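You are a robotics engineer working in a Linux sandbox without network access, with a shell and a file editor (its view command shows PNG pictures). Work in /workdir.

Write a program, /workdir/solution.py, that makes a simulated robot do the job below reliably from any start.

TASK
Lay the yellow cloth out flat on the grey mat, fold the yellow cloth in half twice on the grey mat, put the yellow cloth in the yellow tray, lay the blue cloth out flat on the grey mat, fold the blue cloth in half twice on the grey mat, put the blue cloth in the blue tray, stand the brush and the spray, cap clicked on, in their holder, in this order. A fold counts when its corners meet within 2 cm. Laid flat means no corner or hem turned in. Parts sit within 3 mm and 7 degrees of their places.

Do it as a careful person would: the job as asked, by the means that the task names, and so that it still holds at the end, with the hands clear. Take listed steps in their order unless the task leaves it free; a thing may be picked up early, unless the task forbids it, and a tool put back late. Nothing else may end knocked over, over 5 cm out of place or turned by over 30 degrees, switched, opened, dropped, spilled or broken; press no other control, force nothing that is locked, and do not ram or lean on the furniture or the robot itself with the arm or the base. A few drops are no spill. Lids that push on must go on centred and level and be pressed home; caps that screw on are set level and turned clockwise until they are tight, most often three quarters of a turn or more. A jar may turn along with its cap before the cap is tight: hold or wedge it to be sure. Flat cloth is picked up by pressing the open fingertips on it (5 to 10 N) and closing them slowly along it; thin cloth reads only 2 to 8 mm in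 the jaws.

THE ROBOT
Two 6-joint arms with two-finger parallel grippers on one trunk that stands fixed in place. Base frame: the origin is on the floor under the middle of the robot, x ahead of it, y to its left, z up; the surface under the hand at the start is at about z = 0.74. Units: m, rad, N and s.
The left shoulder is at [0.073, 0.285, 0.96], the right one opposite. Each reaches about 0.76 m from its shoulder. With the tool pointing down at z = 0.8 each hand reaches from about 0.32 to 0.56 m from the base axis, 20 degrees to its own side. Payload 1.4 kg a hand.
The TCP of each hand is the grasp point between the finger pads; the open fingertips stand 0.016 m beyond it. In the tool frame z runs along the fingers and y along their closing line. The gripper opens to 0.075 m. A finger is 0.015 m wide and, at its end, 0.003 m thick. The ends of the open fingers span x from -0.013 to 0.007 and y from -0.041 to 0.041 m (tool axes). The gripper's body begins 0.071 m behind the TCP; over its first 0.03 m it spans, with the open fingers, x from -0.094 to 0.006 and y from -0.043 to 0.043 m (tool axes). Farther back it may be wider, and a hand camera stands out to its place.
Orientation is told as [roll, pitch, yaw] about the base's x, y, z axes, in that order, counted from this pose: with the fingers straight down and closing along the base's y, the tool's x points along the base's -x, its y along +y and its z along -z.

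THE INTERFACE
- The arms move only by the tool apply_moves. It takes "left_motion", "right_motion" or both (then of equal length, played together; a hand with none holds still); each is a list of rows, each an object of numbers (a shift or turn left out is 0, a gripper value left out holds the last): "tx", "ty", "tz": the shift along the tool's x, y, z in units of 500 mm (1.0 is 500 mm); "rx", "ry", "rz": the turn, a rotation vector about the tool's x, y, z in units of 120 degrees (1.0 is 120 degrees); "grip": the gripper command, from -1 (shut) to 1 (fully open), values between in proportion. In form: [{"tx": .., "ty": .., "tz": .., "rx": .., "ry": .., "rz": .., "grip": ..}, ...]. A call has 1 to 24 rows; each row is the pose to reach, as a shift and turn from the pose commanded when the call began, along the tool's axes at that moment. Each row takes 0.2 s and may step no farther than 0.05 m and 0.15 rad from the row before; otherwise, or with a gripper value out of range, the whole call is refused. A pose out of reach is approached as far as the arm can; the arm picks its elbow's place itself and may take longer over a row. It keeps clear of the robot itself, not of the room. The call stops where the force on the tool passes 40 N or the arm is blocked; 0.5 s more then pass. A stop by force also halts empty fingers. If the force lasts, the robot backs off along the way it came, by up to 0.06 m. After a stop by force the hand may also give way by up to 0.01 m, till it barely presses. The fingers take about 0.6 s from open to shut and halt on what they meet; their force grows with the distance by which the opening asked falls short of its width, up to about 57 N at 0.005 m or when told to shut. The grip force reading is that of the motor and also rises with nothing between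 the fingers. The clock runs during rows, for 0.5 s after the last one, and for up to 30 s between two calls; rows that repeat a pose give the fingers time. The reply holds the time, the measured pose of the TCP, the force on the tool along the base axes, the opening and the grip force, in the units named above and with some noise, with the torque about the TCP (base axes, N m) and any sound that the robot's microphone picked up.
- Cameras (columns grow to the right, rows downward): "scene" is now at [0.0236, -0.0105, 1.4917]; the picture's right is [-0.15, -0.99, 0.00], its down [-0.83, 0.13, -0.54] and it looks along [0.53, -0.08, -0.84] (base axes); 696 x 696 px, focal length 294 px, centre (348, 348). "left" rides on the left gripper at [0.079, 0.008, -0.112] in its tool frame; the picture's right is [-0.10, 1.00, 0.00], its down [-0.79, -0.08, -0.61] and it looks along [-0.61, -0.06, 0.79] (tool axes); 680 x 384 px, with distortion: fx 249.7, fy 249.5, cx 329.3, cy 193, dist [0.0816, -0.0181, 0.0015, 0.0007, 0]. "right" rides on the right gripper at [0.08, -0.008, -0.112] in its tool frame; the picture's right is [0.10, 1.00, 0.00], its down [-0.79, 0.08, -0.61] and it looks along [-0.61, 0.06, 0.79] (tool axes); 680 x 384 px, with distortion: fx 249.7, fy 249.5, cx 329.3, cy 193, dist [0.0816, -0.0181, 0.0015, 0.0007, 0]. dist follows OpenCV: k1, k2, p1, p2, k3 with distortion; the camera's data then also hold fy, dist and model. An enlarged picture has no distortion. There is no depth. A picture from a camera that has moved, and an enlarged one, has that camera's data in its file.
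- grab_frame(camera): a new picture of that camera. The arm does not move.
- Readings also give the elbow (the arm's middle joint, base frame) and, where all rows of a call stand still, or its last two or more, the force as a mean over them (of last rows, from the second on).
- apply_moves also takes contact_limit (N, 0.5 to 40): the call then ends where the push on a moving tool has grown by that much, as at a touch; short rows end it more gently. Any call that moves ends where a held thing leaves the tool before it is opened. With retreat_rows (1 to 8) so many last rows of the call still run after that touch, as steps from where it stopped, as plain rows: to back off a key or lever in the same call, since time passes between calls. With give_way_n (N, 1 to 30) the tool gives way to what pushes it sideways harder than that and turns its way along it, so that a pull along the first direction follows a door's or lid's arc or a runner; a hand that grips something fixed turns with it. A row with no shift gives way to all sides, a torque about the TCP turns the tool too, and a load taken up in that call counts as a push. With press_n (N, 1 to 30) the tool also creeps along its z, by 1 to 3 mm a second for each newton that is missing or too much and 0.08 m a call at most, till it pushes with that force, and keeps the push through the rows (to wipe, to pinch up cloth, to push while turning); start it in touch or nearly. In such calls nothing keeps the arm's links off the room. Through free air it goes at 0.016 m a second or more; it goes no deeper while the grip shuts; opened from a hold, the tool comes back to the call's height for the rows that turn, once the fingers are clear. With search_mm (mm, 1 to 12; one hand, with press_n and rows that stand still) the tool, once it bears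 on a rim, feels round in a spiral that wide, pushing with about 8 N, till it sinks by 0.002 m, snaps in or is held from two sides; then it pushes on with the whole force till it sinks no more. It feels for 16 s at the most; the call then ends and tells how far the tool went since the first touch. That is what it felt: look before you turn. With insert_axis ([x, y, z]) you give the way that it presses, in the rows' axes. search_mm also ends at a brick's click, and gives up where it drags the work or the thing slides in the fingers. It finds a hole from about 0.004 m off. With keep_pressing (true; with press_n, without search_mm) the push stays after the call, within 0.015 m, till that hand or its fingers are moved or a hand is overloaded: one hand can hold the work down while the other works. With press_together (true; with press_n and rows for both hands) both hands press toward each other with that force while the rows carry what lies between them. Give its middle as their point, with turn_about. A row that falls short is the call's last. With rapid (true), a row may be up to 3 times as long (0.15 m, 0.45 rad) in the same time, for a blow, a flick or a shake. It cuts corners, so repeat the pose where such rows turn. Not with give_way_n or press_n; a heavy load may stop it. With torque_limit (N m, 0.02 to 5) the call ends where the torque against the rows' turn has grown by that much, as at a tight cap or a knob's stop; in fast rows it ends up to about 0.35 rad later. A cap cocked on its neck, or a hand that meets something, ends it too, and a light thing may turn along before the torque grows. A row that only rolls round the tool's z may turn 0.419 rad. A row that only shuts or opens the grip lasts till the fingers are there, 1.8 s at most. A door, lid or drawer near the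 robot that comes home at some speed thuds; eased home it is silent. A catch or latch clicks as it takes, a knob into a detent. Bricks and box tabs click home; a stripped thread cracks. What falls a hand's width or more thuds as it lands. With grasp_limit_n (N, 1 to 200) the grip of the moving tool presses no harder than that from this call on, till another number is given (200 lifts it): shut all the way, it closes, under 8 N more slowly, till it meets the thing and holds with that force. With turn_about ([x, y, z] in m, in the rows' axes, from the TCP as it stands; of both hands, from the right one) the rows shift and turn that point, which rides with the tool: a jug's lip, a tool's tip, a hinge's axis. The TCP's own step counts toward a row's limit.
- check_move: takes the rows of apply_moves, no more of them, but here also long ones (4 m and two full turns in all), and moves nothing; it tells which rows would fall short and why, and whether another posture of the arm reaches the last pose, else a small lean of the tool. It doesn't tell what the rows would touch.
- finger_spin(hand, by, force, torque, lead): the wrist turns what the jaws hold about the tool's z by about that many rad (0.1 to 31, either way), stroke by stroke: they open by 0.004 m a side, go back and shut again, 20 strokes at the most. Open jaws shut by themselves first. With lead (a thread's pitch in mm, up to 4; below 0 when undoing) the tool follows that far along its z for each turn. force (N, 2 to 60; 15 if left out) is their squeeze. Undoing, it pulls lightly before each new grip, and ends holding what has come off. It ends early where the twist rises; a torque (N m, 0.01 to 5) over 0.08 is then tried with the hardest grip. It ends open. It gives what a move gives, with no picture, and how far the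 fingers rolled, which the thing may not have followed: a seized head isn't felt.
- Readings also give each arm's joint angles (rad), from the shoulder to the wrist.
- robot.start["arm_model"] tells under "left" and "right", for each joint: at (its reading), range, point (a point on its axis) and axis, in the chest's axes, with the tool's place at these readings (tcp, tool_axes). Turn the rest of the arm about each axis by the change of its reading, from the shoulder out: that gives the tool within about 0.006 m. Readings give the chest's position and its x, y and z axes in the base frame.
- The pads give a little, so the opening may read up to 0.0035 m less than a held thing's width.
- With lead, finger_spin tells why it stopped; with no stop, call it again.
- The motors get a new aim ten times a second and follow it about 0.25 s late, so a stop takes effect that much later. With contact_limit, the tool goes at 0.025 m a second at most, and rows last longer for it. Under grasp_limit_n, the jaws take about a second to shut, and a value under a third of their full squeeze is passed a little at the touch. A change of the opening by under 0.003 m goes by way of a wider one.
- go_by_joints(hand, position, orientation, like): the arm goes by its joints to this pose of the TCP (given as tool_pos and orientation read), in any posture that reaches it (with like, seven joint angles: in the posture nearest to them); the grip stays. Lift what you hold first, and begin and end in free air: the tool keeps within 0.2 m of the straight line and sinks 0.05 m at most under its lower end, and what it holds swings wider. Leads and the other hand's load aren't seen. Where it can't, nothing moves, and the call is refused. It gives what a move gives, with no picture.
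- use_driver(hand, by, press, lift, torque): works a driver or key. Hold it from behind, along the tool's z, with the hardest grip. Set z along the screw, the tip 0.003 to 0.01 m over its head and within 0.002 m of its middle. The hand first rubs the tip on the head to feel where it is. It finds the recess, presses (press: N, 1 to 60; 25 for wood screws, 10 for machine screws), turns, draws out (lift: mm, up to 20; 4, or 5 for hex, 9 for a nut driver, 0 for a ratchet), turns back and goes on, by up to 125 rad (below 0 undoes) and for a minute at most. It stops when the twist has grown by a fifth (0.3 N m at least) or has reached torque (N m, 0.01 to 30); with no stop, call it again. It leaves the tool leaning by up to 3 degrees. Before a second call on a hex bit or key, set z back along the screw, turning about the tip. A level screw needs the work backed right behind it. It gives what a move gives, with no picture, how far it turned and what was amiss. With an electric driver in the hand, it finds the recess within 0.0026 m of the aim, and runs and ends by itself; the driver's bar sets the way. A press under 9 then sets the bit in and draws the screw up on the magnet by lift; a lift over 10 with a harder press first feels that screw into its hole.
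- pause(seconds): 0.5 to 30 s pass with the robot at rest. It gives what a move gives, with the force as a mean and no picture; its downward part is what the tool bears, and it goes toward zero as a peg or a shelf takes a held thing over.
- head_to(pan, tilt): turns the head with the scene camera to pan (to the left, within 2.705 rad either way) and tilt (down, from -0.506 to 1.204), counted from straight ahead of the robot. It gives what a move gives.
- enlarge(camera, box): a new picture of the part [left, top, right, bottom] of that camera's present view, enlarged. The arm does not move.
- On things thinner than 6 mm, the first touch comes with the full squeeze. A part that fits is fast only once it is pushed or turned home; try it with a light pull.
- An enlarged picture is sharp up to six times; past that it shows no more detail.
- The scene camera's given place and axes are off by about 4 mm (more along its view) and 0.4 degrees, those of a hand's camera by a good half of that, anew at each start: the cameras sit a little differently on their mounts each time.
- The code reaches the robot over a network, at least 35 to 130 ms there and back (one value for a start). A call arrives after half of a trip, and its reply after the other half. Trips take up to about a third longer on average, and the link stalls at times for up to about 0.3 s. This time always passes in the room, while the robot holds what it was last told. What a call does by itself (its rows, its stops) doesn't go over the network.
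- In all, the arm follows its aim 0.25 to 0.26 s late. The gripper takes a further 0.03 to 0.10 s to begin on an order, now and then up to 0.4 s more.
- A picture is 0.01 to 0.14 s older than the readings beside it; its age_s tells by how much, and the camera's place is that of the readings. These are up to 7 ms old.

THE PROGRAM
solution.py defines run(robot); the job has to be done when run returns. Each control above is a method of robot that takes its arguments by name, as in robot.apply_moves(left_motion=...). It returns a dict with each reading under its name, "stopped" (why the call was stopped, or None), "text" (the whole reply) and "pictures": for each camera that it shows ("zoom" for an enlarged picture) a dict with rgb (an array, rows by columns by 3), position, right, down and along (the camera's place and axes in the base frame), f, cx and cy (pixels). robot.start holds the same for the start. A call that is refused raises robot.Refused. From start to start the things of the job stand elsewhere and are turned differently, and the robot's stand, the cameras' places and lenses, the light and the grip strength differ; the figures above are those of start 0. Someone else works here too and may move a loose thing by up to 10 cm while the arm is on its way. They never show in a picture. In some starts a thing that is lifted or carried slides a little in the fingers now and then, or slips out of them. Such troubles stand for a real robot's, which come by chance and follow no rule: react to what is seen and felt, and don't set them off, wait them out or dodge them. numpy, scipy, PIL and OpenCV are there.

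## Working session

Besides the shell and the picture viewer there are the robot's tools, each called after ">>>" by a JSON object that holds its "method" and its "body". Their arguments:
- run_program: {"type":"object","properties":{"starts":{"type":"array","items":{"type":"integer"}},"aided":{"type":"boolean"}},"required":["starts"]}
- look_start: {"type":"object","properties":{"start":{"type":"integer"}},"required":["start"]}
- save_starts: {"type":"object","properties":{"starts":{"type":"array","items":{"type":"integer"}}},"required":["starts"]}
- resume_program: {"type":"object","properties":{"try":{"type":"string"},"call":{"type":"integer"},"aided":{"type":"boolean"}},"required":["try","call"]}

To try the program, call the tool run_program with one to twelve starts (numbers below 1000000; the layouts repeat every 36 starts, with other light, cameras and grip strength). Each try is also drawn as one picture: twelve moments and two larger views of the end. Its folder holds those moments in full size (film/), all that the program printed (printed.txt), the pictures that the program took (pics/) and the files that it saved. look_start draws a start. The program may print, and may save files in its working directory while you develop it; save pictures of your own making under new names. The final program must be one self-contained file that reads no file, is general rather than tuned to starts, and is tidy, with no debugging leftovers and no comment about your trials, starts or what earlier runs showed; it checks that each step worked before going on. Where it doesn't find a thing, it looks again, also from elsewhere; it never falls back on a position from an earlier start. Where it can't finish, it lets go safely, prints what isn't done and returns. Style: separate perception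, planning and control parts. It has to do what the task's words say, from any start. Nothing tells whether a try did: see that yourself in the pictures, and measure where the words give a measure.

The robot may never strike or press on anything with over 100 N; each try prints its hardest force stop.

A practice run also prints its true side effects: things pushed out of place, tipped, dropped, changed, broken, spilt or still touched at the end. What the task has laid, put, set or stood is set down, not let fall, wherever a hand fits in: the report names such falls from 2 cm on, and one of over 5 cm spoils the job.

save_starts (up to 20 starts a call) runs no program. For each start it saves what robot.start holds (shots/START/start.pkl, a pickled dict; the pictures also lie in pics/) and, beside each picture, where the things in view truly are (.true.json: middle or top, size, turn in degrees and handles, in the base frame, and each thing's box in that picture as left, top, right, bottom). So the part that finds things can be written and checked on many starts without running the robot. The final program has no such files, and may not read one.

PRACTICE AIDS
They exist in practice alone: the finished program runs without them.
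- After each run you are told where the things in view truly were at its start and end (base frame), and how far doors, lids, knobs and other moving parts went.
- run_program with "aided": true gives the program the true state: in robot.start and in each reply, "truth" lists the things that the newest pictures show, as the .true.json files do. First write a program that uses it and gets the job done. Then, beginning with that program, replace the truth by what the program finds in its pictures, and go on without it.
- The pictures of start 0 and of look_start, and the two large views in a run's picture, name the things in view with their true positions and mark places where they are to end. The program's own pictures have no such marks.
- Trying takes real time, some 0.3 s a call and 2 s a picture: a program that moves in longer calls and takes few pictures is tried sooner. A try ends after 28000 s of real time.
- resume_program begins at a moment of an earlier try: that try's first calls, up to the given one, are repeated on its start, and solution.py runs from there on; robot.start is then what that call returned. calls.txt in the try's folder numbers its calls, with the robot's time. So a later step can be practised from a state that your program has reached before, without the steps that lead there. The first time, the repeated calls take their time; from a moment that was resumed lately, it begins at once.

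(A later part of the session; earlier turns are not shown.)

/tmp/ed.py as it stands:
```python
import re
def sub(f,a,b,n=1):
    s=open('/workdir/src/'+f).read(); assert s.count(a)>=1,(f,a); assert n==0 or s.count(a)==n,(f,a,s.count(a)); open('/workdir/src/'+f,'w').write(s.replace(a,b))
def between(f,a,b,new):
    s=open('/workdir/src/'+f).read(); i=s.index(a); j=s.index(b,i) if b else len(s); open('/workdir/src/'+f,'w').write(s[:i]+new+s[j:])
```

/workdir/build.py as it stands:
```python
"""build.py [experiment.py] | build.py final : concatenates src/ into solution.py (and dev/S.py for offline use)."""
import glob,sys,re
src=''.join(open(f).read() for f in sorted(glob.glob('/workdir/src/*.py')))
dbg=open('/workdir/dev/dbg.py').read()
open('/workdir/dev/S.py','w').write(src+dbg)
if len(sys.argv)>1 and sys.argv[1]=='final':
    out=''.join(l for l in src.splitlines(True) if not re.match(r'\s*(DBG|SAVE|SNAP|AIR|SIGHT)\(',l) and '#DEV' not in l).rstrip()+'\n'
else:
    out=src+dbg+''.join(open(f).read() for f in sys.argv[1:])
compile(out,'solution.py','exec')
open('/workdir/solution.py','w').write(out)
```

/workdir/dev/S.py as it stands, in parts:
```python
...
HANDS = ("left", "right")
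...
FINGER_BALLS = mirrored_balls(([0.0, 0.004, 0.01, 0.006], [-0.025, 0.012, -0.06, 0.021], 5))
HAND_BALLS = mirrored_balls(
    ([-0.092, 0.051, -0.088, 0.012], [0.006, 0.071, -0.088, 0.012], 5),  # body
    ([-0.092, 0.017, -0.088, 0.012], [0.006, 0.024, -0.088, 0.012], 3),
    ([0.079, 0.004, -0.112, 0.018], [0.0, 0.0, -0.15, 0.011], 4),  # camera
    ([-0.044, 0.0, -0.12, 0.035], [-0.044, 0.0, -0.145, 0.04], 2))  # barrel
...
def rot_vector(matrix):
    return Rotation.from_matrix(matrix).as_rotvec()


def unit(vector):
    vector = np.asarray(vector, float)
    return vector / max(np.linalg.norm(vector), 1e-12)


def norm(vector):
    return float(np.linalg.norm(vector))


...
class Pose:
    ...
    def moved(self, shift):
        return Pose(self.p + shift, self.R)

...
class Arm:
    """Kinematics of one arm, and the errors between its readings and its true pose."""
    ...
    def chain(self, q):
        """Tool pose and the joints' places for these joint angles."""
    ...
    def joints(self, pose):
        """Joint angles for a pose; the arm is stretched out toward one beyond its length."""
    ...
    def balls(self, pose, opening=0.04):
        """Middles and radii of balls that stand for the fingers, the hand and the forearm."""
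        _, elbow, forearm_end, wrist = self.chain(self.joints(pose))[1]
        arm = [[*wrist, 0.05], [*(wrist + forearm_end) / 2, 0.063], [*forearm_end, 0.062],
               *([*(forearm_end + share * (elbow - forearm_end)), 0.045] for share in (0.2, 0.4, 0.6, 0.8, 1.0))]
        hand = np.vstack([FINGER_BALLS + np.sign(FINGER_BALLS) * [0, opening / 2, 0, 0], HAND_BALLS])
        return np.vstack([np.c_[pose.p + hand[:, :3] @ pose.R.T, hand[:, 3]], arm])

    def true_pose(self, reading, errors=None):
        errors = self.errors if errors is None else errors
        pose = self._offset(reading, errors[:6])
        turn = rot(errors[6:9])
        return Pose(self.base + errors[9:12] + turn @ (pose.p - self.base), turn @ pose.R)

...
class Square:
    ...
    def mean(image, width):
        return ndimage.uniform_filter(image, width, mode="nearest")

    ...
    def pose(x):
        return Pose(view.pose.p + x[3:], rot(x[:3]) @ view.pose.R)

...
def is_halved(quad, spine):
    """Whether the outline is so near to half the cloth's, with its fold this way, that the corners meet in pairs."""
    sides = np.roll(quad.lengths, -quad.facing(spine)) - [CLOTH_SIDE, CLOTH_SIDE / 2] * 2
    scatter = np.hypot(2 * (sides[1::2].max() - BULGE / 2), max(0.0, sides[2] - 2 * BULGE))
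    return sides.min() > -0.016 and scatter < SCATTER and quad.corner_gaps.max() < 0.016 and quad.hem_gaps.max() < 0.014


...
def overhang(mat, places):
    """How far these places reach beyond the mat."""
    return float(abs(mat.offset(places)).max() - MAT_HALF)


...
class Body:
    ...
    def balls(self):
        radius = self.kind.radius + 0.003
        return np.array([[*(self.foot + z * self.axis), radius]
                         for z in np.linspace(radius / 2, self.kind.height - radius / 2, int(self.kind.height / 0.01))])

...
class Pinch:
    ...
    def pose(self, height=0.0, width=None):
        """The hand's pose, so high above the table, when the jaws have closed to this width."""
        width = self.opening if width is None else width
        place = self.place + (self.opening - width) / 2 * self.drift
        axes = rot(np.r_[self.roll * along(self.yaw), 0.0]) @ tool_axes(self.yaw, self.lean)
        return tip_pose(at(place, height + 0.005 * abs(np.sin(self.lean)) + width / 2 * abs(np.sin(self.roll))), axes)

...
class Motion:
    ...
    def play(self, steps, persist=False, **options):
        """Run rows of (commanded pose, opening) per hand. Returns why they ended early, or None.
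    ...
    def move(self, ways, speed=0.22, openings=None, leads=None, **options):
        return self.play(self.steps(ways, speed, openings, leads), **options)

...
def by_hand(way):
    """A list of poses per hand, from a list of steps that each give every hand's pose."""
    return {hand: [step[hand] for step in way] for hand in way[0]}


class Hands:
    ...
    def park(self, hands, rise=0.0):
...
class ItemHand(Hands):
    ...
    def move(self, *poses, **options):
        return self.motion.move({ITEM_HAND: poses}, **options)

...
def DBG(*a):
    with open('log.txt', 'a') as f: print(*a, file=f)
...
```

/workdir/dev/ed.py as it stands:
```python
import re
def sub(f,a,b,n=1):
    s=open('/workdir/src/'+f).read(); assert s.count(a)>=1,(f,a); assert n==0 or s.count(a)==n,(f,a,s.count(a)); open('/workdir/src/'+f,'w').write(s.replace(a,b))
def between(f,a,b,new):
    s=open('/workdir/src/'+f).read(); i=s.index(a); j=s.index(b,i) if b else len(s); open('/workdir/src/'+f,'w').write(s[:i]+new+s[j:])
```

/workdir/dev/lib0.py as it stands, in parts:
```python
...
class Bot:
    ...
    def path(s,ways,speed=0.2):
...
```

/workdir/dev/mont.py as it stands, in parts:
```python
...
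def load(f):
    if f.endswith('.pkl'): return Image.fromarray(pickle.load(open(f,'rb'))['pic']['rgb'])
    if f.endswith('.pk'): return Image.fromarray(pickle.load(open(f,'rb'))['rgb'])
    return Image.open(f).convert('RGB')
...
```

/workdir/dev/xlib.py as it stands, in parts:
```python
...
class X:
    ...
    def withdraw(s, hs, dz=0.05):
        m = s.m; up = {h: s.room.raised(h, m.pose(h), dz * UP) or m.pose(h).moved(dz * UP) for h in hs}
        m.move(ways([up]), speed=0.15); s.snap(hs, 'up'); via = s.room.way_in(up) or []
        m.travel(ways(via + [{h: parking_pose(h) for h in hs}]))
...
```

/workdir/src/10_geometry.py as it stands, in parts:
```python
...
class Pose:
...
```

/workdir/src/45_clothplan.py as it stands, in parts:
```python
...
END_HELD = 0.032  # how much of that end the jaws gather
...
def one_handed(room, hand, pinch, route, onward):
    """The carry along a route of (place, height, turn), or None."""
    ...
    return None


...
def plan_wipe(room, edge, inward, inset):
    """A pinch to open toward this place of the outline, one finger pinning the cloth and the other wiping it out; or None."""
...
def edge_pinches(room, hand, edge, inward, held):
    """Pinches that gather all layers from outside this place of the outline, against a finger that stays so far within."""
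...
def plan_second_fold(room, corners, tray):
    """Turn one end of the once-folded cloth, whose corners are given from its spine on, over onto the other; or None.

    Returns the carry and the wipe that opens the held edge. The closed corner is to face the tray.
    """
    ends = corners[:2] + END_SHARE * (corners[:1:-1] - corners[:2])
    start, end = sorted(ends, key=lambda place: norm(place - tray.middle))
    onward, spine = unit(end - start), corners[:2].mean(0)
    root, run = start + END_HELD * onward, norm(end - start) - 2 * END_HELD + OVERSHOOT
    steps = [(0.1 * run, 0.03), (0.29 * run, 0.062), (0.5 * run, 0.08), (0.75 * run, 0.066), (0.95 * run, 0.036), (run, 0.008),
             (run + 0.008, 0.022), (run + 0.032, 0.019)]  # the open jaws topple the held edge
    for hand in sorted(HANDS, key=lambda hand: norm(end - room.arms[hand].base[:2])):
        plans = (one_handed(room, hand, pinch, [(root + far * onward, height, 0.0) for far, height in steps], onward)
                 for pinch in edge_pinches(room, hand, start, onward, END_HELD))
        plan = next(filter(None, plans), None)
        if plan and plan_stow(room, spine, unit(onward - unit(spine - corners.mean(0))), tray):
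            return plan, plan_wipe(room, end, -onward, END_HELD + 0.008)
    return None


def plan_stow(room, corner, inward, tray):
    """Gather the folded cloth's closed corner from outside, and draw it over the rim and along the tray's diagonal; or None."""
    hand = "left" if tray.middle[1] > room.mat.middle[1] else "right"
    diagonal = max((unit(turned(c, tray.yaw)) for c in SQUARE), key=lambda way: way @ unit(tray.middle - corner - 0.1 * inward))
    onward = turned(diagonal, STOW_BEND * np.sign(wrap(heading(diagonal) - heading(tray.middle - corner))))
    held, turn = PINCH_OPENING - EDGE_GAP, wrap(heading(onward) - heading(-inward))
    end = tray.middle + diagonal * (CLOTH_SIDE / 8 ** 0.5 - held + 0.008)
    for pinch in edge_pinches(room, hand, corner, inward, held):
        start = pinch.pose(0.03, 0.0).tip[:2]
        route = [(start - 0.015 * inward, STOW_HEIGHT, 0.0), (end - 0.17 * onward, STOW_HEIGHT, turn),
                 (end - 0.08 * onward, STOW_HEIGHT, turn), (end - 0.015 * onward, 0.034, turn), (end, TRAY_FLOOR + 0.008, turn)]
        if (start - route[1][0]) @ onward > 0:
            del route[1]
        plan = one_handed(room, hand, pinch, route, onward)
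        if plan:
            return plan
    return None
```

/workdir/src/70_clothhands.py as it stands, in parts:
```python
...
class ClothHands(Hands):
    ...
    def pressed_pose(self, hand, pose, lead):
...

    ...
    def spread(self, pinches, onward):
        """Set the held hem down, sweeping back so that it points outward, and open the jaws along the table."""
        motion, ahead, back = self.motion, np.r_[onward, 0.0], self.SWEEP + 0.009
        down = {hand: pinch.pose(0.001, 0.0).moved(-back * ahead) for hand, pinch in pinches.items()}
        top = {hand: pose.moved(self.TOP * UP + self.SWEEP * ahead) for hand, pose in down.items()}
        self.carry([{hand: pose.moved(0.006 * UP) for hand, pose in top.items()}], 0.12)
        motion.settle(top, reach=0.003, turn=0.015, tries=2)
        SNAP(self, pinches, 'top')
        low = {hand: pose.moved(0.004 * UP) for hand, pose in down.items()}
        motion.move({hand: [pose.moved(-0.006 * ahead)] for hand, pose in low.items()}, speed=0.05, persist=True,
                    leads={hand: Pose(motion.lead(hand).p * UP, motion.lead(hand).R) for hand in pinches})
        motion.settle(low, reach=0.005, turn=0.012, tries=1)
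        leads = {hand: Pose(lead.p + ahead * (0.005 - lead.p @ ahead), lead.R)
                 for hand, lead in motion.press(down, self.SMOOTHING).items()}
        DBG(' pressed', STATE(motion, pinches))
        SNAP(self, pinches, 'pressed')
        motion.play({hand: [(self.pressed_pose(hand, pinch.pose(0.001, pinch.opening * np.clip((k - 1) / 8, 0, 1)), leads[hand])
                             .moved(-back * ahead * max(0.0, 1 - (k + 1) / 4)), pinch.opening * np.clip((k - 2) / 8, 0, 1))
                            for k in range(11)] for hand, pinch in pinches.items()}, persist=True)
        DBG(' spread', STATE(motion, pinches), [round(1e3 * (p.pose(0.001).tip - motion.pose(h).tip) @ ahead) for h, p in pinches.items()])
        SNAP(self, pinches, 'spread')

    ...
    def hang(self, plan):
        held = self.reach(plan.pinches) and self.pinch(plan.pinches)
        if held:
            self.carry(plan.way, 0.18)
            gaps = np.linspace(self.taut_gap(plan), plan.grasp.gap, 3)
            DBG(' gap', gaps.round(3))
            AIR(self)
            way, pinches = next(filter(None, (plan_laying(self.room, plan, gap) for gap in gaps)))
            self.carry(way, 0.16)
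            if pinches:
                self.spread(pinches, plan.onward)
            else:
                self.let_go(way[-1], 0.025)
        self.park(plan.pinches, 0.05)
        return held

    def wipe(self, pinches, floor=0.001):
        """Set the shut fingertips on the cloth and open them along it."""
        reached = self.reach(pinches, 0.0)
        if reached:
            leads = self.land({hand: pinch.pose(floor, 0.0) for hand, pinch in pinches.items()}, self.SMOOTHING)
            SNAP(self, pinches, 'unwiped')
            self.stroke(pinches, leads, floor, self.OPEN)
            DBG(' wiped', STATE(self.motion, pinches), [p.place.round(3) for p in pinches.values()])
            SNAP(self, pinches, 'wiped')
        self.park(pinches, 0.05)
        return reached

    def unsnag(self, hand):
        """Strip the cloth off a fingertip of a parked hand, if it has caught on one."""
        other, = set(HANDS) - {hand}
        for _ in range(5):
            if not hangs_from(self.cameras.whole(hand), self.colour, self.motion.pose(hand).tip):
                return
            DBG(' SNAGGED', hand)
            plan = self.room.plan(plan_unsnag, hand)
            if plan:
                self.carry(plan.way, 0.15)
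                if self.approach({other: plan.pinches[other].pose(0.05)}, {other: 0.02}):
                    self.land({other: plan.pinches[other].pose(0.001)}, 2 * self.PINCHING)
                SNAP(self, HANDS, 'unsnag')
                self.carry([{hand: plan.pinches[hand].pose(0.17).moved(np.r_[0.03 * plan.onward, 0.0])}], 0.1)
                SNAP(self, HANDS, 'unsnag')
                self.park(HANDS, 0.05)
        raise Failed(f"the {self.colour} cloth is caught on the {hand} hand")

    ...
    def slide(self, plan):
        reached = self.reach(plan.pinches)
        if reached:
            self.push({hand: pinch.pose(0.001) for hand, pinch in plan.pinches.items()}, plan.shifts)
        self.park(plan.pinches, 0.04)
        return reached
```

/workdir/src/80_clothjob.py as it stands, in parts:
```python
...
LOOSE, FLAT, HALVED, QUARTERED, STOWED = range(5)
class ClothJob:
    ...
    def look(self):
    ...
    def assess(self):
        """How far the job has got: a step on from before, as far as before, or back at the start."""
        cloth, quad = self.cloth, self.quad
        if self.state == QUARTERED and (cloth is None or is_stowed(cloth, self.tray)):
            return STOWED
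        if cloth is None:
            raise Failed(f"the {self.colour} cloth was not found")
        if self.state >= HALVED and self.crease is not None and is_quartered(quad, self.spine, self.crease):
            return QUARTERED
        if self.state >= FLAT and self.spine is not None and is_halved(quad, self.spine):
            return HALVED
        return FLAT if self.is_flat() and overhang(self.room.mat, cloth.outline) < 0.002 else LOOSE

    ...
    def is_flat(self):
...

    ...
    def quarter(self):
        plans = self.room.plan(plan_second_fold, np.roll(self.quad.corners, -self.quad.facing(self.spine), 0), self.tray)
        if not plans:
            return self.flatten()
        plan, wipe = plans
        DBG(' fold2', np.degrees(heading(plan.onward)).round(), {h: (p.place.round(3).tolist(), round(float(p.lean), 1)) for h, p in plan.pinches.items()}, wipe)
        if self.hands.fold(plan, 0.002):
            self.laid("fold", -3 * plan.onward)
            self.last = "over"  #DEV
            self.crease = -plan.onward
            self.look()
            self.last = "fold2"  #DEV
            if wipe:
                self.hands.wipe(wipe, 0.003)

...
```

```bash
cd /workdir && cat src/10_geometry.py | sed -n 95,264p
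```

```text
class Arm:
    """Kinematics of one arm, and the errors between its readings and its true pose."""

    UPPER, FORE, DROP = 0.264, np.array([0.245, 0.0, 0.06]), 0.074
    WRIST_TO_TCP = np.array([0.044, 0.0, 0.1664])
    LOW = np.array([-2.583, -1.535, 0.66, -1.535, 0.035, -2.059])
    HIGH = np.array([3.019, 2.059, 2.95, 1.535, 3.106, 2.059])
    RESERVE = np.array([0.0, 0.0, 0.07, 0.0, 0.0, 0.0])  # a nearly straight elbow gains little reach

    STIFFNESS = np.array([70.0, 70.0, 70.0, 14.0, 12.0, 10.0])
    LAG = np.array([0.0037, 0.011, 0.008, 0.005, 0.006, 0.0065])  # by which friction keeps a joint behind its aim

    def __init__(self, hand):
        self.side = SIDE[hand]
        self.base = np.array([0.06, 0.3 * self.side, 0.96])
        self.errors = np.zeros(18)  # joints, base turn, base shift, camera turn, camera shift

    def chain(self, q):
        """Tool pose and the joints' places for these joint angles."""
        R = rot([0, 0, -self.side * q[0]])
        shoulder = self.base + R @ [0.02, 0, 0]
        R = R @ rot([0, q[1], 0])
        elbow = shoulder + R @ [0, 0, self.UPPER]
        R = R @ rot([0, q[2] - np.pi / 2, 0])
        forearm_end = elbow + R @ self.FORE
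        R = R @ rot([0, q[3] - np.pi / 2, 0])
        wrist = forearm_end + R @ [0, 0, -self.DROP]
        R = R @ rot([self.side * (q[4] - np.pi / 2), 0, 0]) @ rot([0, 0, self.side * q[5]]) @ POINTING_DOWN
        return Pose(wrist + R @ self.WRIST_TO_TCP, R), np.array([shoulder, elbow, forearm_end, wrist])

    def joints(self, pose):
        """Joint angles for a pose; the arm is stretched out toward one beyond its length."""
        wrist = pose.p - pose.R @ self.WRIST_TO_TCP - self.base
        azimuth = heading(wrist)
        M = rot([0, 0, -azimuth]) @ pose.R @ POINTING_DOWN
        pitch, sway, roll = np.arctan2(M[0, 2], M[2, 2]), -np.arcsin(M[1, 2]), np.arctan2(M[1, 0], M[1, 1])
        r = norm(wrist[:2]) - 0.02 + self.DROP * np.sin(pitch)
        z = wrist[2] + self.DROP * np.cos(pitch)
        upper, fore, kink = self.UPPER, norm(self.FORE), np.arctan2(self.FORE[2], self.FORE[0])
        spans = np.sqrt(upper ** 2 + fore ** 2 + 2 * upper * fore * np.cos(np.array([self.HIGH[2], self.LOW[2]]) - kink))
        span = float(np.clip(np.hypot(r, z), *spans))
        q2 = np.pi / 2 - np.arctan2(z, r) - np.arccos((upper ** 2 + span ** 2 - fore ** 2) / (2 * upper * span))
        q3 = np.arccos((span ** 2 - upper ** 2 - fore ** 2) / (2 * upper * fore)) + kink
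        return np.array([-self.side * azimuth, q2, q3, pitch - q2 - q3 + np.pi,
                         np.pi / 2 + self.side * sway, self.side * roll])

    def margin(self, pose):
        """How far (rad) the nearest joint is from its end; negative out of reach."""
        q = self.joints(pose) - self.errors[:6]
        return float(min((q - self.LOW - self.RESERVE).min(), (self.HIGH - q).min()))

    def within_reach(self, pose):
        return self.chain(np.clip(self.joints(pose), self.LOW + 0.01, self.HIGH - 0.01))[0]

    def overcoming(self, start, goal):
        """The command that takes the tool from start to goal against the joints' friction."""
        q = self.joints(goal)
        change = q - self.joints(goal.towards(start, min(1.0, 0.03 / (norm(goal.p - start.p) + 1e-6))))
        return self.chain(q + 0.75 * self.LAG * np.clip(change / 0.003, -1, 1))[0]

    def _offset(self, pose, change):
        """The pose that the arm takes when its joints turn on by so much."""
        q = self.joints(pose)
        turned = self.chain(q + change)[0]
        return Pose(pose.p + turned.p - self.chain(q)[0].p, turned.R)

    def give(self, pose, force):
        """How far the command must lead the tool for the soft joints to push with this force."""
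        q = self.joints(pose)
        here = self.chain(q)[0]
        levers = np.array([self.chain(q + step)[0].p - here.p for step in 1e-5 * np.eye(6)]) / 1e-5
        ahead = self.chain(q + levers @ force / self.STIFFNESS)[0]
        return Pose(ahead.p - here.p, ahead.R @ here.R.T)

    def balls(self, pose, opening=0.04):
        """Middles and radii of balls that stand for the fingers, the hand and the forearm."""
        _, elbow, forearm_end, wrist = self.chain(self.joints(pose))[1]
        arm = [[*wrist, 0.05], [*(wrist + forearm_end) / 2, 0.063], [*forearm_end, 0.062],
               *([*(forearm_end + share * (elbow - forearm_end)), 0.045] for share in (0.2, 0.4, 0.6, 0.8, 1.0))]
        hand = np.vstack([FINGER_BALLS + np.sign(FINGER_BALLS) * [0, opening / 2, 0, 0], HAND_BALLS])
        return np.vstack([np.c_[pose.p + hand[:, :3] @ pose.R.T, hand[:, 3]], arm])

    def true_pose(self, reading, errors=None):
        errors = self.errors if errors is None else errors
        pose = self._offset(reading, errors[:6])
        turn = rot(errors[6:9])
        return Pose(self.base + errors[9:12] + turn @ (pose.p - self.base), turn @ pose.R)

    def reading_for(self, pose):
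        """The reading at which the tool truly has this pose."""
        turn = rot(self.errors[6:9]).T
        pose = Pose(self.base + turn @ (pose.p - self.base - self.errors[9:12]), turn @ pose.R)
        return self._offset(pose, -self.errors[:6])

    def true_camera(self, reading, camera, errors=None):
        """The hand camera's true pose, from the tool's reading and the camera's told pose."""
        errors = self.errors if errors is None else errors
        tool = self.true_pose(reading, errors)
        place = reading.R.T @ (camera.p - reading.p) + errors[15:18]
        return Pose(tool.p + tool.R @ place, tool.R @ rot(errors[12:15]) @ reading.R.T @ camera.R)


def clearance(balls, others):
    return float((np.linalg.norm(balls[:, None, :3] - others[:, :3], axis=-1) - balls[:, 3:] - others[:, 3]).min())


class View:
    """A picture with its camera."""

    def __init__(self, picture):
        self.rgb = np.asarray(picture["rgb"])
        self.told = Pose(np.array(picture["position"], float),
                         Rotation.from_matrix(np.stack([picture[k] for k in ("right", "down", "along")], 1)).as_matrix())
        self.pose = self.told
        self.focal = np.array([picture["f"], picture.get("fy", picture["f"])], float)
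        self.centre = np.array([picture["cx"], picture["cy"]], float)
        self.dist = np.array(picture.get("dist", np.zeros(5)), float)

    def project(self, points, pose=None):
        pose = pose or self.pose
        local = (np.asarray(points, float) - pose.p) @ pose.R
        depth = np.maximum(local[..., 2], 1e-3)
        x, y = local[..., 0] / depth, local[..., 1] / depth
        if self.dist.any():
            k1, k2, p1, p2 = self.dist[:4]
            r2 = np.minimum(x * x + y * y, 3.0)
            gain = 1 + k1 * r2 + k2 * r2 * r2
            x, y = (x * gain + 2 * p1 * x * y + p2 * (r2 + 2 * x * x),
                    y * gain + 2 * p2 * x * y + p1 * (r2 + 2 * y * y))
        return np.stack([x, y], -1) * self.focal + self.centre

    def rays(self, pixels):
        flat = (np.asarray(pixels, float).reshape(-1, 1, 2) - self.centre) / self.focal
        flat = cv2.undistortPoints(flat, np.eye(3), self.dist).reshape(-1, 2)
        return (np.c_[flat, np.ones(len(flat))] @ self.pose.R.T).reshape(np.shape(pixels)[:-1] + (3,))

    def on_level(self, pixels, height=0.0):
        """Where these pixels' rays meet the level so high above the table."""
        rays = self.rays(pixels)
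        return self.pose.p + rays * ((TABLE + height - self.pose.p[2]) / rays[..., 2:])

    def sample(self, image, points):
        pixels = self.project(points).astype(np.float32)
        return cv2.remap(image, pixels[..., 0], pixels[..., 1], cv2.INTER_LINEAR)


class Grid:
    """A raster over the table, seen from above with the far side at the top."""

    def __init__(self, middle, half, step):
        self.step = step
        self.shape = tuple(int(round(2 * h / step)) + 1 for h in np.broadcast_to(half, 2))
        self.origin = np.asarray(middle, float)[:2] + (np.array(self.shape) - 1) / 2 * step

    def place(self, pixels):
        return self.origin - np.asarray(pixels, float)[..., ::-1] * self.step

    def pixel(self, places):
        return ((self.origin - np.asarray(places, float)[..., :2]) / self.step)[..., ::-1]

    def points(self, height=0.0):
        rows, columns = np.indices(self.shape)
        return np.dstack([self.place(np.dstack([columns, rows])), np.full(self.shape, TABLE + height)])

    def look_up(self, image, places):
        pixels = self.pixel(places)
        return ndimage.map_coordinates(image.astype(np.float32), [pixels[..., 1], pixels[..., 0]], order=1)
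```

```bash
cd /workdir && grep -l 'leant' runs/*/texts.txt | wc -l; grep -h 'leant' runs/*/texts.txt | wc -l; grep 'leant' runs/*/texts.txt | awk -F: '{print $1}' | sort | uniq -c; grep -h 'leant' runs/061_start77/texts.txt | head -2; sed -n 1,94p src/10_geometry.py | grep -n -A8 'FINGER_BALLS'
```

```text
6
19
      2 runs/021_start0/texts.txt
      1 runs/034_start5/texts.txt
      3 runs/048_start5/texts.txt
      4 runs/054_start41/texts.txt
      1 runs/061_start72/texts.txt
      8 runs/061_start77/texts.txt
#325 apply_moves rows=12 dt=0.9 time_s: 508.3 | left_tool_pos: [0.1593, 0.1058, 0.9886] | left_force: [-1.8, 7.7, -3.5] | left_gripper_width: 0.0022 | left_gripper_force: 53.1 | left_joint angles: [1.119, -0.178, 0.0, 1.937, 1.246, 1.487, -0.435] | right_tool_pos: [0.167, -0.1302, 0.9824] | right_force: [1.0, -1.4, 0.7] | right_gripper_width: 0.01 | right_gripper_force: 48.4 | right_joint angles: [1.04, -0.19, 0.0, 1.976, 1.288, 1.477, -0.518] | right hand out of reach, approached as far as the arm can: row 1 (row 1: the arm would meet the other arm; short by 0.011 m and 0.0 rad) | left joints allow a turn about the tool's z of: [1.745, 0.0] | right joints allow a turn about the tool's z of: [2.793, 0.0] | the left forearm leant on something, up to 10 N
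#326 apply_moves rows=11 dt=0.8 time_s: 509.1 | left_tool_pos: [0.1636, 0.1003, 0.9842] | left_force: [-1.3, 1.1, 2.6] | left_gripper_width: 0.0022 | left_gripper_force: 53.0 | left_joint angles: [1.112, -0.176, 0.0, 1.951, 1.206, 1.485, -0.442] | left hand out of reach, approached as far as the arm can: row 1 (row 1: the arm would meet the other arm; short by 0.006 m and 0.0 rad) | right_tool_pos: [0.1659, -0.1339, 0.9828] | right_force: [2.4, -2.6, 1.2] | right_gripper_width: 0.01 | right_gripper_force: 48.8 | right_joint angles: [1.033, -0.192, 0.0, 1.976, 1.304, 1.477, -0.518] | right hand out of reach, approached as far as the arm can: row 1 (row 1: the arm would meet the other arm; short by 0.02 m and 0.035 rad) | left joints allow a turn about the tool's z of: [1.571, 0.0] | right joints allow a turn about the tool's z of: [2.793, 0.0] | the left forearm leant on something, up to 10 N
16:FINGER_BALLS = mirrored_balls(([0.0, 0.004, 0.01, 0.006], [-0.025, 0.012, -0.06, 0.021], 5))
17-HAND_BALLS = mirrored_balls(
18-    ([-0.092, 0.051, -0.088, 0.012], [0.006, 0.071, -0.088, 0.012], 5),  # body
19-    ([-0.092, 0.017, -0.088, 0.012], [0.006, 0.024, -0.088, 0.012], 3),
20-    ([0.079, 0.004, -0.112, 0.018], [0.0, 0.0, -0.15, 0.011], 4),  # camera
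21-    ([-0.044, 0.0, -0.12, 0.035], [-0.044, 0.0, -0.145, 0.04], 2))  # barrel
22-
23-
24-def rot(vector):
```

```bash
cd /workdir && python3 build.py dev/e33.py && cat > dev/t_lean.py <<'E'
import sys,glob,re,pickle; sys.path.insert(0,'dev')
from S import *
def info(q,err):
    out=[]
    for e in (0,1):
        B=[];J=[]
        for h,qq in zip(HANDS,q):
            a=Arm(h); p=a.chain(qq)[0]
            if e and err: a.errors=err[h]; p=a.true_pose(p)
            B.append(a.balls(p,0.002)); J.append(a.chain(a.joints(p))[1])
        D=np.linalg.norm(B[0][:,None,:3]-B[1][:,:3],axis=-1)-B[0][:,3:]-B[1][:,3]; i,j=np.unravel_index(D.argmin(),D.shape); n=len(FINGER_BALLS)+len(HAND_BALLS)
        out.append(f'{D.min()*1e3:.0f}({i-n},{j-n}) fe={norm(J[0][2]-J[1][2])*1e3:.0f} w={norm(J[0][3]-J[1][3])*1e3:.0f}')
    return out
for f in sorted(glob.glob('runs/*/texts.txt')):
    d=f[:-10]
    try: err=pickle.load(open(d+'/cal.pk','rb'))
    except Exception: err=None
    for l in open(f):
        if 'leant' in l or 'other arm' in l:
            q=[np.delete(np.array(eval(x)),2) for x in re.findall(r'joint angles: (\[.*?\])',l)]
            if len(q)==2 and int(d[5:8])>20: print(d[5:],l.split()[0],q[0].round(2),q[1].round(2),info(q,err),'LEANT' if 'leant' in l else '', 'blocked' if 'blocked' in l else '')
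E
python3 dev/t_lean.py | cut -c1-220
```

```text
021_start0 #92 [ 0.76  0.13  1.64  1.29  1.48 -0.78] [ 0.74  0.18  1.58  1.36  1.47 -0.8 ] ['29(-28,-14) fe=171 w=166', '29(-28,-14) fe=171 w=166'] LEANT 
021_start0 #94 [ 0.79  0.12  1.64  1.31  1.48 -0.77] [ 0.74  0.19  1.58  1.34  1.48 -0.8 ] ['26(-23,-14) fe=168 w=163', '26(-23,-14) fe=168 w=163'] LEANT 
021_start12 #140 [ 0.57  0.46  1.62  1.02  1.45 -0.92] [ 0.63  0.5   1.51  1.02  1.49 -1.04] ['20(-9,-23) fe=163 w=157', '20(-9,-23) fe=163 w=157']  
021_start2 #109 [0.66 0.62 1.36 0.86 1.5  0.15] [ 0.45  0.81  1.09  0.83  1.49 -1.52] ['18(-9,-9) fe=162 w=145', '18(-9,-9) fe=162 w=145']  
021_start8 #207 [0.59 1.08 0.97 0.46 1.96 0.56] [0.59 0.52 1.91 0.28 1.6  0.13] ['18(1,-14) fe=173 w=154', '18(1,-14) fe=173 w=154']  
024_start0 #306 [ 0.7   0.75  1.67  0.63  1.5  -0.87] [ 0.43  0.64  1.9   0.2   0.92 -0.98] ['21(0,-14) fe=187 w=175', '21(0,-14) fe=187 w=175']  
024_start24 #113 [ 0.3   1.02  1.04  0.38  1.56 -0.04] [0.8  1.   1.09 0.54 1.53 0.04] ['27(3,1) fe=168 w=164', '27(3,1) fe=168 w=164']  
024_start24 #114 [ 0.3   1.02  1.04  0.38  1.56 -0.04] [0.81 1.   1.09 0.54 1.53 0.04] ['27(3,1) fe=168 w=164', '27(3,1) fe=168 w=164']  
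024_start24 #116 [ 0.31  1.04  1.04  0.36  1.56 -0.05] [0.81 1.02 1.1  0.5  1.54 0.04] ['28(3,1) fe=167 w=164', '28(3,1) fe=167 w=164']  
024_start24 #118 [ 0.31  1.09  1.04  0.35  1.56 -0.05] [0.81 1.04 1.15 0.46 1.54 0.04] ['32(2,1) fe=170 w=168', '32(2,1) fe=170 w=168']  blocked
024_start24 #119 [ 0.31  1.1   1.05  0.29  1.56 -0.05] [0.81 1.04 1.15 0.42 1.54 0.04] ['28(1,-28) fe=169 w=167', '28(1,-28) fe=169 w=167']  
033_start1 #99 [ 0.16  1.13  0.87  0.86  1.55 -0.04] [ 1.09  1.11  1.05  0.25  1.55 -0.04] ['39(7,1) fe=284 w=270', '52(6,1) fe=275 w=264']  
033_start1 #100 [ 0.16  1.12  0.84  0.92  1.55 -0.04] [ 1.09  1.11  1.05  0.25  1.55 -0.04] ['42(7,1) fe=287 w=271', '49(-20,-28) fe=278 w=266']  
033_start5 #255 [ 0.92 -0.01  1.87  1.19  1.48 -0.72] [ 0.92 -0.06  1.94  1.24  1.48 -0.63] ['40(-14,-28) fe=182 w=176', '37(-14,-28) fe=182 w=173']  
034_start5 #179 [ 0.61  0.51  1.83  0.72  1.47 -0.94] [ 0.57  0.55  1.78  0.8   1.46 -0.99] ['47(-28,-14) fe=189 w=185', '46(-28,-14) fe=187 w=182'] LEANT 
034_start6 #134 [0.96 0.53 1.62 0.38 1.52 0.06] [ 0.44  0.79  1.41  0.61  1.64 -0.12] ['-2(-14,1) fe=204 w=189', '2(-14,1) fe=206 w=191']  
034_start6 #219 [0.99 0.46 1.7  0.26 1.52 0.06] [ 0.46  0.87  1.28  0.86  1.65 -0.12] ['10(-14,3) fe=232 w=209', '16(-14,3) fe=234 w=210']  
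048_start5 #115 [ 1.11 -0.2   1.96  1.25  1.49 -0.44] [ 1.06 -0.16  1.96  1.31  1.48 -0.51] ['55(-28,-14) fe=203 w=192', '51(-28,-14) fe=201 w=188'] LEANT 
048_start5 #116 [ 0.6   0.51  1.84  0.72  1.48 -0.96] [ 0.57  0.56  1.77  0.81  1.46 -1.  ] ['49(-28,-14) fe=190 w=186', '47(-14,-28) fe=187 w=182'] LEANT 
048_start5 #185 [ 0.6   0.52  1.83  0.72  1.47 -0.95] [ 0.56  0.56  1.77  0.8   1.46 -1.01] ['51(-28,-14) fe=192 w=189', '50(-28,-14) fe=190 w=185'] LEANT 
049_start5 #71 [ 0.84  0.01  1.85  1.19  1.48 -0.82] [ 0.88  0.    1.87  1.23  1.49 -0.61] ['41(-14,-28) fe=184 w=177', '38(-14,-28) fe=184 w=175']  
049_start5 #72 [ 0.87 -0.01  1.86  1.19  1.48 -0.76] [ 0.91 -0.03  1.9   1.24  1.48 -0.62] ['43(-14,-28) fe=186 w=179', '41(-14,-28) fe=186 w=177']  
054_start41 #77 [ 0.97 -0.1   1.94  1.18  1.48 -0.58] [ 0.92 -0.07  1.94  1.23  1.48 -0.64] ['48(-28,-14) fe=196 w=186', '44(-28,-14) fe=193 w=182'] LEANT 
054_start41 #78 [ 0.96 -0.13  1.97  1.15  1.47 -0.6 ] [ 0.9  -0.1   1.96  1.22  1.47 -0.66] ['58(-28,-14) fe=213 w=200', '54(-14,-28) fe=210 w=195'] LEANT 
054_start41 #209 [ 0.97 -0.12  1.96  1.09  1.43 -0.57] [ 0.91 -0.09  1.95  1.15  1.42 -0.64] ['34(-28,-14) fe=206 w=186', '29(-14,-28) fe=204 w=181'] LEANT blocked
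054_start41 #364 [ 0.98 -0.11  1.97  1.15  1.46 -0.58] [ 0.92 -0.08  1.96  1.21  1.47 -0.64] ['47(-28,-14) fe=199 w=187', '43(-28,-14) fe=196 w=183'] LEANT blocked
054_start48 #63 [ 0.26  1.11  0.91  0.88  1.4  -0.53] [1.11 1.   1.3  0.07 1.67 0.13] ['47(7,1) fe=288 w=276', '52(6,1) fe=275 w=263']  
054_start48 #64 [ 0.26  1.08  0.88  0.95  1.4  -0.53] [1.11 0.99 1.3  0.08 1.67 0.13] ['49(7,1) fe=290 w=276', '54(7,2) fe=278 w=264']  
054_start48 #77 [ 0.2   1.03  1.    0.83  1.54 -0.04] [1.1  1.04 1.04 0.42 1.59 0.  ] ['28(6,1) fe=267 w=260', '30(6,2) fe=253 w=247']  
054_start49 #342 [0.19 1.2  0.7  0.83 1.61 0.03] [1.02 0.94 1.34 0.04 1.61 0.12] ['48(7,1) fe=293 w=277', '61(-20,-28) fe=269 w=257']  
061_start72 #257 [ 0.96 -0.1   1.88  1.14  1.44 -0.61] [ 0.9  -0.09  1.88  1.2   1.42 -0.62] ['29(-28,-14) fe=206 w=184', '27(-14,-28) fe=203 w=180'] LEANT blocked
061_start75 #168 [ 0.18  1.23  0.64  1.01  1.58 -0.08] [ 0.98  1.07  1.05  0.26  1.56 -0.02] ['28(6,1) fe=258 w=233', '25(-20,-28) fe=236 w=217']  
061_start75 #366 [ 0.19  1.29  0.66  0.87  1.58 -0.09] [ 1.02  1.07  1.19  0.12  1.54 -0.02] ['34(6,1) fe=279 w=262', '50(-20,-28) fe=256 w=244']  
061_start75 #367 [ 0.19  1.25  0.68  0.89  1.58 -0.09] [ 1.02  1.06  1.18  0.16  1.54 -0.02] ['39(6,1) fe=278 w=261', '39(-20,-28) fe=255 w=244']  
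061_start75 #368 [ 0.19  1.21  0.69  0.94  1.58 -0.09] [ 1.02  1.05  1.18  0.17  1.54 -0.02] ['41(6,1) fe=277 w=258', '30(-20,-28) fe=255 w=242']  
061_start77 #325 [ 1.12 -0.18  1.94  1.25  1.49 -0.44] [ 1.04 -0.19  1.98  1.29  1.48 -0.52] ['53(-28,-14) fe=206 w=193', '48(-28,-14) fe=203 w=188'] LEANT 
061_start77 #326 [ 1.11 -0.18  1.95  1.21  1.48 -0.44] [ 1.03 -0.19  1.98  1.3   1.48 -0.52] ['52(-28,-14) fe=208 w=193', '48(-28,-14) fe=204 w=189'] LEANT 
061_start77 #327 [ 1.1  -0.17  1.98  1.18  1.48 -0.46] [ 1.02 -0.18  2.    1.28  1.48 -0.52] ['51(-28,-14) fe=205 w=192', '48(-28,-14) fe=202 w=188'] LEANT 
061_start77 #328 [ 1.08 -0.16  1.99  1.16  1.48 -0.47] [ 1.01 -0.17  2.    1.26  1.48 -0.54] ['51(-28,-14) fe=204 w=192', '48(-28,-14) fe=201 w=187'] LEANT 
061_start77 #329 [ 1.04 -0.12  2.    1.16  1.48 -0.5 ] [ 0.94 -0.08  2.    1.18  1.47 -0.63] ['47(-23,-14) fe=193 w=184', '42(-28,-14) fe=189 w=178'] LEANT 
061_start77 #330 [ 0.62  0.53  1.83  0.72  1.5  -0.96] [ 0.59  0.57  1.76  0.8   1.48 -1.  ] ['37(-14,-28) fe=174 w=171', '34(-14,-28) fe=172 w=168'] LEANT 
061_start77 #526 [ 1.1  -0.21  1.96  1.17  1.46 -0.45] [ 1.05 -0.19  1.96  1.24  1.45 -0.52] ['41(-14,-28) fe=214 w=191', '35(-14,-28) fe=211 w=186'] LEANT 
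061_start77 #527 [ 0.59  0.48  1.88  0.6   1.33 -0.95] [ 0.5   0.48  1.9   0.63  1.24 -1.03] ['53(-28,-14) fe=231 w=219', '52(-14,-28) fe=228 w=215'] LEANT 
061_start82 #338 [ 0.11  1.14  0.93  0.84  1.57 -0.02] [ 1.14  1.22  0.89  0.27  1.61 -0.08] ['43(7,2) fe=300 w=285', '56(-20,-27) fe=288 w=272']  
061_start82 #339 [ 0.11  1.14  0.92  0.86  1.57 -0.02] [ 1.14  1.22  0.89  0.28  1.61 -0.08] ['42(7,2) fe=299 w=284', '53(-20,-28) fe=287 w=271']  
061_start82 #340 [ 0.11  1.12  0.88  0.92  1.57 -0.02] [ 1.14  1.21  0.89  0.31  1.61 -0.08] ['43(7,2) fe=302 w=286', '48(-20,-28) fe=291 w=274']  
061_start82 #341 [ 0.11  1.11  0.85  0.97  1.57 -0.02] [ 1.14  1.21  0.89  0.32  1.61 -0.08] ['44(7,2) fe=305 w=288', '47(-20,-28) fe=294 w=277']  
061_start82 #494 [0.08 1.2  0.82 0.8  1.57 0.  ] [ 1.08  1.23  0.87  0.3   1.62 -0.08] ['42(7,1) fe=290 w=275', '54(-20,-28) fe=280 w=264']  
061_start82 #495 [0.08 1.18 0.79 0.86 1.57 0.  ] [ 1.08  1.22  0.87  0.32  1.62 -0.08] ['44(7,1) fe=293 w=277', '48(-20,-28) fe=283 w=267']  
061_start82 #496 [0.08 1.17 0.74 0.92 1.57 0.  ] [ 1.08  1.22  0.87  0.34  1.62 -0.08] ['44(7,1) fe=295 w=278', '43(-20,-28) fe=286 w=269']  
061_start85 #383 [0.18 1.2  0.78 0.72 1.61 0.02] [ 1.04  0.94  1.37 -0.    1.6   0.13] ['55(7,1) fe=299 w=285', '67(6,1) fe=273 w=263']  
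061_start85 #384 [0.18 1.18 0.77 0.75 1.61 0.02] [1.04 0.94 1.37 0.   1.6  0.13] ['56(7,1) fe=299 w=285', '68(6,1) fe=274 w=263']  
061_start85 #487 [0.13 1.21 0.73 0.88 1.61 0.02] [1.05 0.96 1.32 0.04 1.6  0.14] ['56(7,1) fe=313 w=292', '69(-20,-28) fe=289 w=271']  
061_start85 #488 [0.13 1.21 0.66 0.95 1.61 0.02] [1.05 0.96 1.32 0.05 1.6  0.14] ['55(7,1) fe=316 w=293', '64(-20,-28) fe=292 w=273']  
061_start87 #123 [0.08 1.21 0.67 0.94 1.58 0.02] [1.   1.1  0.93 0.5  1.55 0.05] ['42(6,1) fe=283 w=267', '51(6,1) fe=274 w=261']  
061_start87 #364 [0.08 1.21 0.72 1.07 1.58 0.02] [ 1.07  1.1   1.05  0.44  1.24 -0.43] ['48(7,1) fe=307 w=286', '61(7,2) fe=297 w=280']  
061_start87 #365 [0.08 1.21 0.65 1.16 1.58 0.02] [ 1.07  1.1   1.04  0.45  1.24 -0.43] ['47(7,1) fe=310 w=287', '61(7,2) fe=301 w=282']  
```

```bash
cd /workdir && cat > /tmp/e.py <<'E'
import sys; sys.path.insert(0,'dev')
from ed import *
sub('10_geometry.py','''        return Pose(wrist + R @ self.WRIST_TO_TCP, R), np.array([shoulder, elbow, forearm_end, wrist])''','''        return Pose(wrist + R @ self.WRIST_TO_TCP, R), np.array([motor, elbow, forearm_end, wrist])''')
sub('10_geometry.py','''        wrist = forearm_end + R @ [0, 0, -self.DROP]
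''','''        wrist = forearm_end + R @ [0, 0, -self.DROP]
        motor = wrist + R @ [self.MOTOR, 0, 0]
''')
sub('10_geometry.py','''"""Tool pose and the joints' places for these joint angles."""''','''"""Tool pose, and the places of the wrist's motor and of the outer joints, for these joint angles."""''')
sub('10_geometry.py','''    UPPER, FORE, DROP = 0.264, np.array([0.245, 0.0, 0.06]), 0.074''','''    UPPER, FORE, DROP, MOTOR = 0.264, np.array([0.245, 0.0, 0.06]), 0.074, 0.066''')
sub('10_geometry.py','''        _, elbow, forearm_end, wrist = self.chain''','''        motor, elbow, forearm_end, wrist = self.chain''')
sub('10_geometry.py','''for share in (0.2, 0.4, 0.6, 0.8, 1.0))]''','''for share in (0.2, 0.4, 0.6, 0.8, 1.0)), [*motor, 0.03]]''')
E
python3 /tmp/e.py; grep -n 'chain(.*)\[1\]' src/*.py; python3 build.py dev/e33.py; python3 dev/t_lean.py | awk '{print $1,$2}' > /tmp/c1;  python3 dev/t_lean.py | sed "s/.*\['/ /" | paste /tmp/c1 - | sed 's/fe=[0-9]* w=[0-9]*//g' | awk 'NR%2==0'
```

```text
src/10_geometry.py:174:        motor, elbow, forearm_end, wrist = self.chain(self.joints(pose))[1]
021_start0 #94	 15(8,8) ', '15(8,8) '] LEANT 
021_start2 #109	 -9(8,1) ', '-9(8,1) ']  
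024_start0 #306	 8(8,-23) ', '8(8,-23) ']  
024_start24 #114	 -10(2,8) ', '-10(2,8) ']  
024_start24 #118	 -4(2,8) ', '-4(2,8) ']  blocked
033_start1 #99	 15(6,8) ', '34(6,8) ']  
033_start5 #255	 13(8,8) ', '11(8,8) ']  
034_start6 #134	 -13(8,4) ', '-10(8,4) ']  
048_start5 #115	 18(8,8) ', '9(8,8) '] LEANT 
048_start5 #185	 51(-28,-14) ', '50(-28,-14) '] LEANT 
049_start5 #72	 18(8,8) ', '17(8,8) ']  
054_start41 #78	 36(8,8) ', '27(8,8) '] LEANT 
054_start41 #364	 23(8,8) ', '13(8,8) '] LEANT blocked
054_start48 #64	 30(6,8) ', '37(6,8) ']  
054_start49 #342	 9(6,8) ', '33(5,8) ']  
061_start75 #168	 -3(5,8) ', '25(-20,-28) ']  
061_start75 #367	 8(6,8) ', '39(-20,-28) ']  
061_start77 #325	 20(8,8) ', '10(8,8) '] LEANT 
061_start77 #327	 20(8,8) ', '12(8,8) '] LEANT 
061_start77 #329	 19(8,8) ', '7(8,8) '] LEANT 
061_start77 #526	 18(8,8) ', '10(8,8) '] LEANT 
061_start82 #338	 27(7,8) ', '43(6,8) ']  
061_start82 #340	 31(7,8) ', '48(-20,-28) ']  
061_start82 #494	 14(6,8) ', '37(6,8) ']  
061_start82 #496	 22(6,8) ', '43(-20,-28) ']  
061_start85 #384	 17(6,8) ', '38(5,8) ']  
061_start85 #488	 22(6,8) ', '46(6,8) ']  
061_start87 #364	 27(6,8) ', '47(6,8) ']  
```

```bash
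cd /workdir && cat > /tmp/e.py <<'E'
import sys; sys.path.insert(0,'dev')
from ed import *
f='70_clothhands.py'
sub(f,'''        self.park(plan.pinches, 0.05)
        return held''','''        self.withdraw(plan.pinches)
        return held''',3)
sub(f,'''        self.park(pinches, 0.05)
        return reached''','''        self.withdraw(pinches)
        return reached''')
sub(f,'''        self.park(plan.pinches, 0.04)
''','''        self.withdraw(plan.pinches)
''')
sub(f,'''    def unsnag(self, hand):''','''    def withdraw(self, hands):
        self.park(hands, 0.05)
        for hand in hands:
            self.unsnag(hand)

    def unsnag(self, hand):''')
between(f,'''        motion.play({hand: [(self.pressed_pose(hand, pinch.pose(0.001, pinch.opening * np.clip((k - 1) / 8''','''        DBG(' spread',''','''        rows = {hand: [(self.pressed_pose(hand, pinch.pose(0.001, pinch.opening * np.clip((k - 1) / 8, 0, 1)), leads[hand])
                        .moved(-back * ahead * max(0.0, 1 - (k + 1) / 4)), pinch.opening * np.clip((k - 2) / 8, 0, 1))
                       for k in range(11)] for hand, pinch in pinches.items()}
        if motion.play(rows, persist=True):
            motion.move(by_hand([top]), speed=0.05, openings=dict.fromkeys(pinches, 0.025), persist=True)
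''')
f='45_clothplan.py'
between(f,'''    for hand in sorted(HANDS, key=lambda hand: norm(end - room.arms[hand].base[:2])):''','''def plan_stow''','''    if not plan_stow(room, spine, unit(onward - unit(spine - corners.mean(0))), tray):
        return None
    options = []
    for hand in HANDS:
        for pinch in edge_pinches(room, hand, start, onward, END_HELD):
            plan = one_handed(room, hand, pinch, [(root + far * onward, height, 0.0) for far, height in steps], onward)
            if plan:
                twist = norm(rot_vector(pinch.pose().R.T @ plan.way[-3][hand].R))
                options.append((abs(pinch.lean - 0.1) + 2 * twist, plan))
    return options and (min(options, key=lambda option: option[0])[1], plan_wipe(room, end, -onward, END_HELD + 0.008))


''')
f='80_clothjob.py'
sub(f,'''and is_halved(quad, self.spine):''','''and is_halved(quad, self.spine) and beyond < 0.02:''')
sub(f,'''        if self.state >= HALVED and self.crease is not None''','''        beyond = overhang(self.room.mat, cloth.outline)
        if self.state >= HALVED and self.crease is not None''')
sub(f,'''self.is_flat() and overhang(self.room.mat, cloth.outline) < 0.002 else''','''self.is_flat() and beyond < 0.002 else''')
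sub(f,'''            self.look()
            self.last = "fold2"''','''            self.look()  #DEV
            self.last = "fold2"''')
E
python3 /tmp/e.py; python3 build.py dev/e33.py; cat dev/t_feas.py
```

```text
"""Feasibility of the cloth plans over all layouts, with synthetic cloths."""
import sys,json,time,os
sys.path.insert(0,'/workdir/dev'); from S import *
os.chdir('/tmp')
def synth(corners):
    mid=np.mean(corners,0)
    v=View(dict(rgb=np.zeros((400,400,3),np.uint8),position=[*mid,1.74],right=[0,-1,0],down=[-1,0,0],along=[0,0,-1],f=1000,cx=200,cy=200))
    cv2.fillPoly(v.rgb,[np.round(v.project([at(c,0.002) for c in corners])*8).astype(np.int32)],(230,190,30),shift=3)
    c=find_cloth(v,'yellow'); return c,Quad(c)
def rect(mid,yaw,a,b): return np.array([mid+turned(s*[a/2,b/2],yaw) for s in SQUARE])
def layout(no):
    T={t['name']:t for t in json.load(open(f'/workdir/shots/{no}/pics/000_scene.true.json'))['things']}
    mat=Square(np.array(T['grey mat']['top'][:2]),0.0); room=Room({h:Arm(h) for h in HANDS},mat)
    trays={s:Square(mat.place([0.14,0.272*s]),0.0) for s in (1,-1)}
    for s in trays: room.things[f't{s}']=rim_balls(trays[s])
    for n,r,h in (('screen spray',0.016,0.092),('dust brush',0.013,0.094),('spray cap',0.012,0.029)):
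        if n in T: room.things[n]=column_balls(T[n]['centre'][:2],r,h)
    return mat,room,trays,T
def grid_layout(x,y):
    mat=Square(np.array([x,y]),0.0); room=Room({h:Arm(h) for h in HANDS},mat)
    trays={s:Square(mat.place([0.14,0.272*s]),0.0) for s in (1,-1)}
    for s in trays: room.things[f't{s}']=rim_balls(trays[s])
    return mat,room,trays
def ramp_of(p): return round((norm(np.mean([p.way[-9][h].tip[:2]-p.way[-7][h].tip[:2] for h in HANDS],0))+0.02)/0.11,1)
if __name__=='__main__':
  for x,y in itertools.product([float(a) for a in sys.argv[1:]],(-0.04,0.01,0.06,0.11,0.16)):
    mat,room,trays=grid_layout(x,y); t=time.time(); out=[]
    cl,q=synth(rect(mat.middle,0.02,0.25,0.25))
    for side in (1,-1):
        p=room.plan(plan_first_fold,cl,q,trays[side]); out+=['| f1',p and ramp_of(p)]
        if not p: continue
        ends=np.mean([p.way[-3][h].tip[:2] for h in HANDS],0); mid=ends-p.onward*(0.104-0.0625)
        p2,w=room.plan(plan_second_fold,mid+np.array([[1,-2],[1,2],[-1,2],[-1,-2]])*0.0625,trays[side]); (h,pp),=p2.pinches.items()
        out+=[(mid-mat.middle).round(2),h[0],round(float(pp.lean),1),'endtilt',round(np.degrees(p2.way[-3][h].R[2,1])),'wipe',w and [(h[0],round(float(x.lean),1)) for h,x in w.items()]]
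        p3=room.plan(plan_stow,mid+[0.0625,0],unit(p2.onward-[1,0]),trays[side])
        out+=['st',p3 and (int(round(np.degrees(heading(p3.onward)))),round(float(list(p3.pinches.values())[0].lean),1))]
    print(mat.middle,*out,f'{time.time()-t:.0f}s',flush=True)
```

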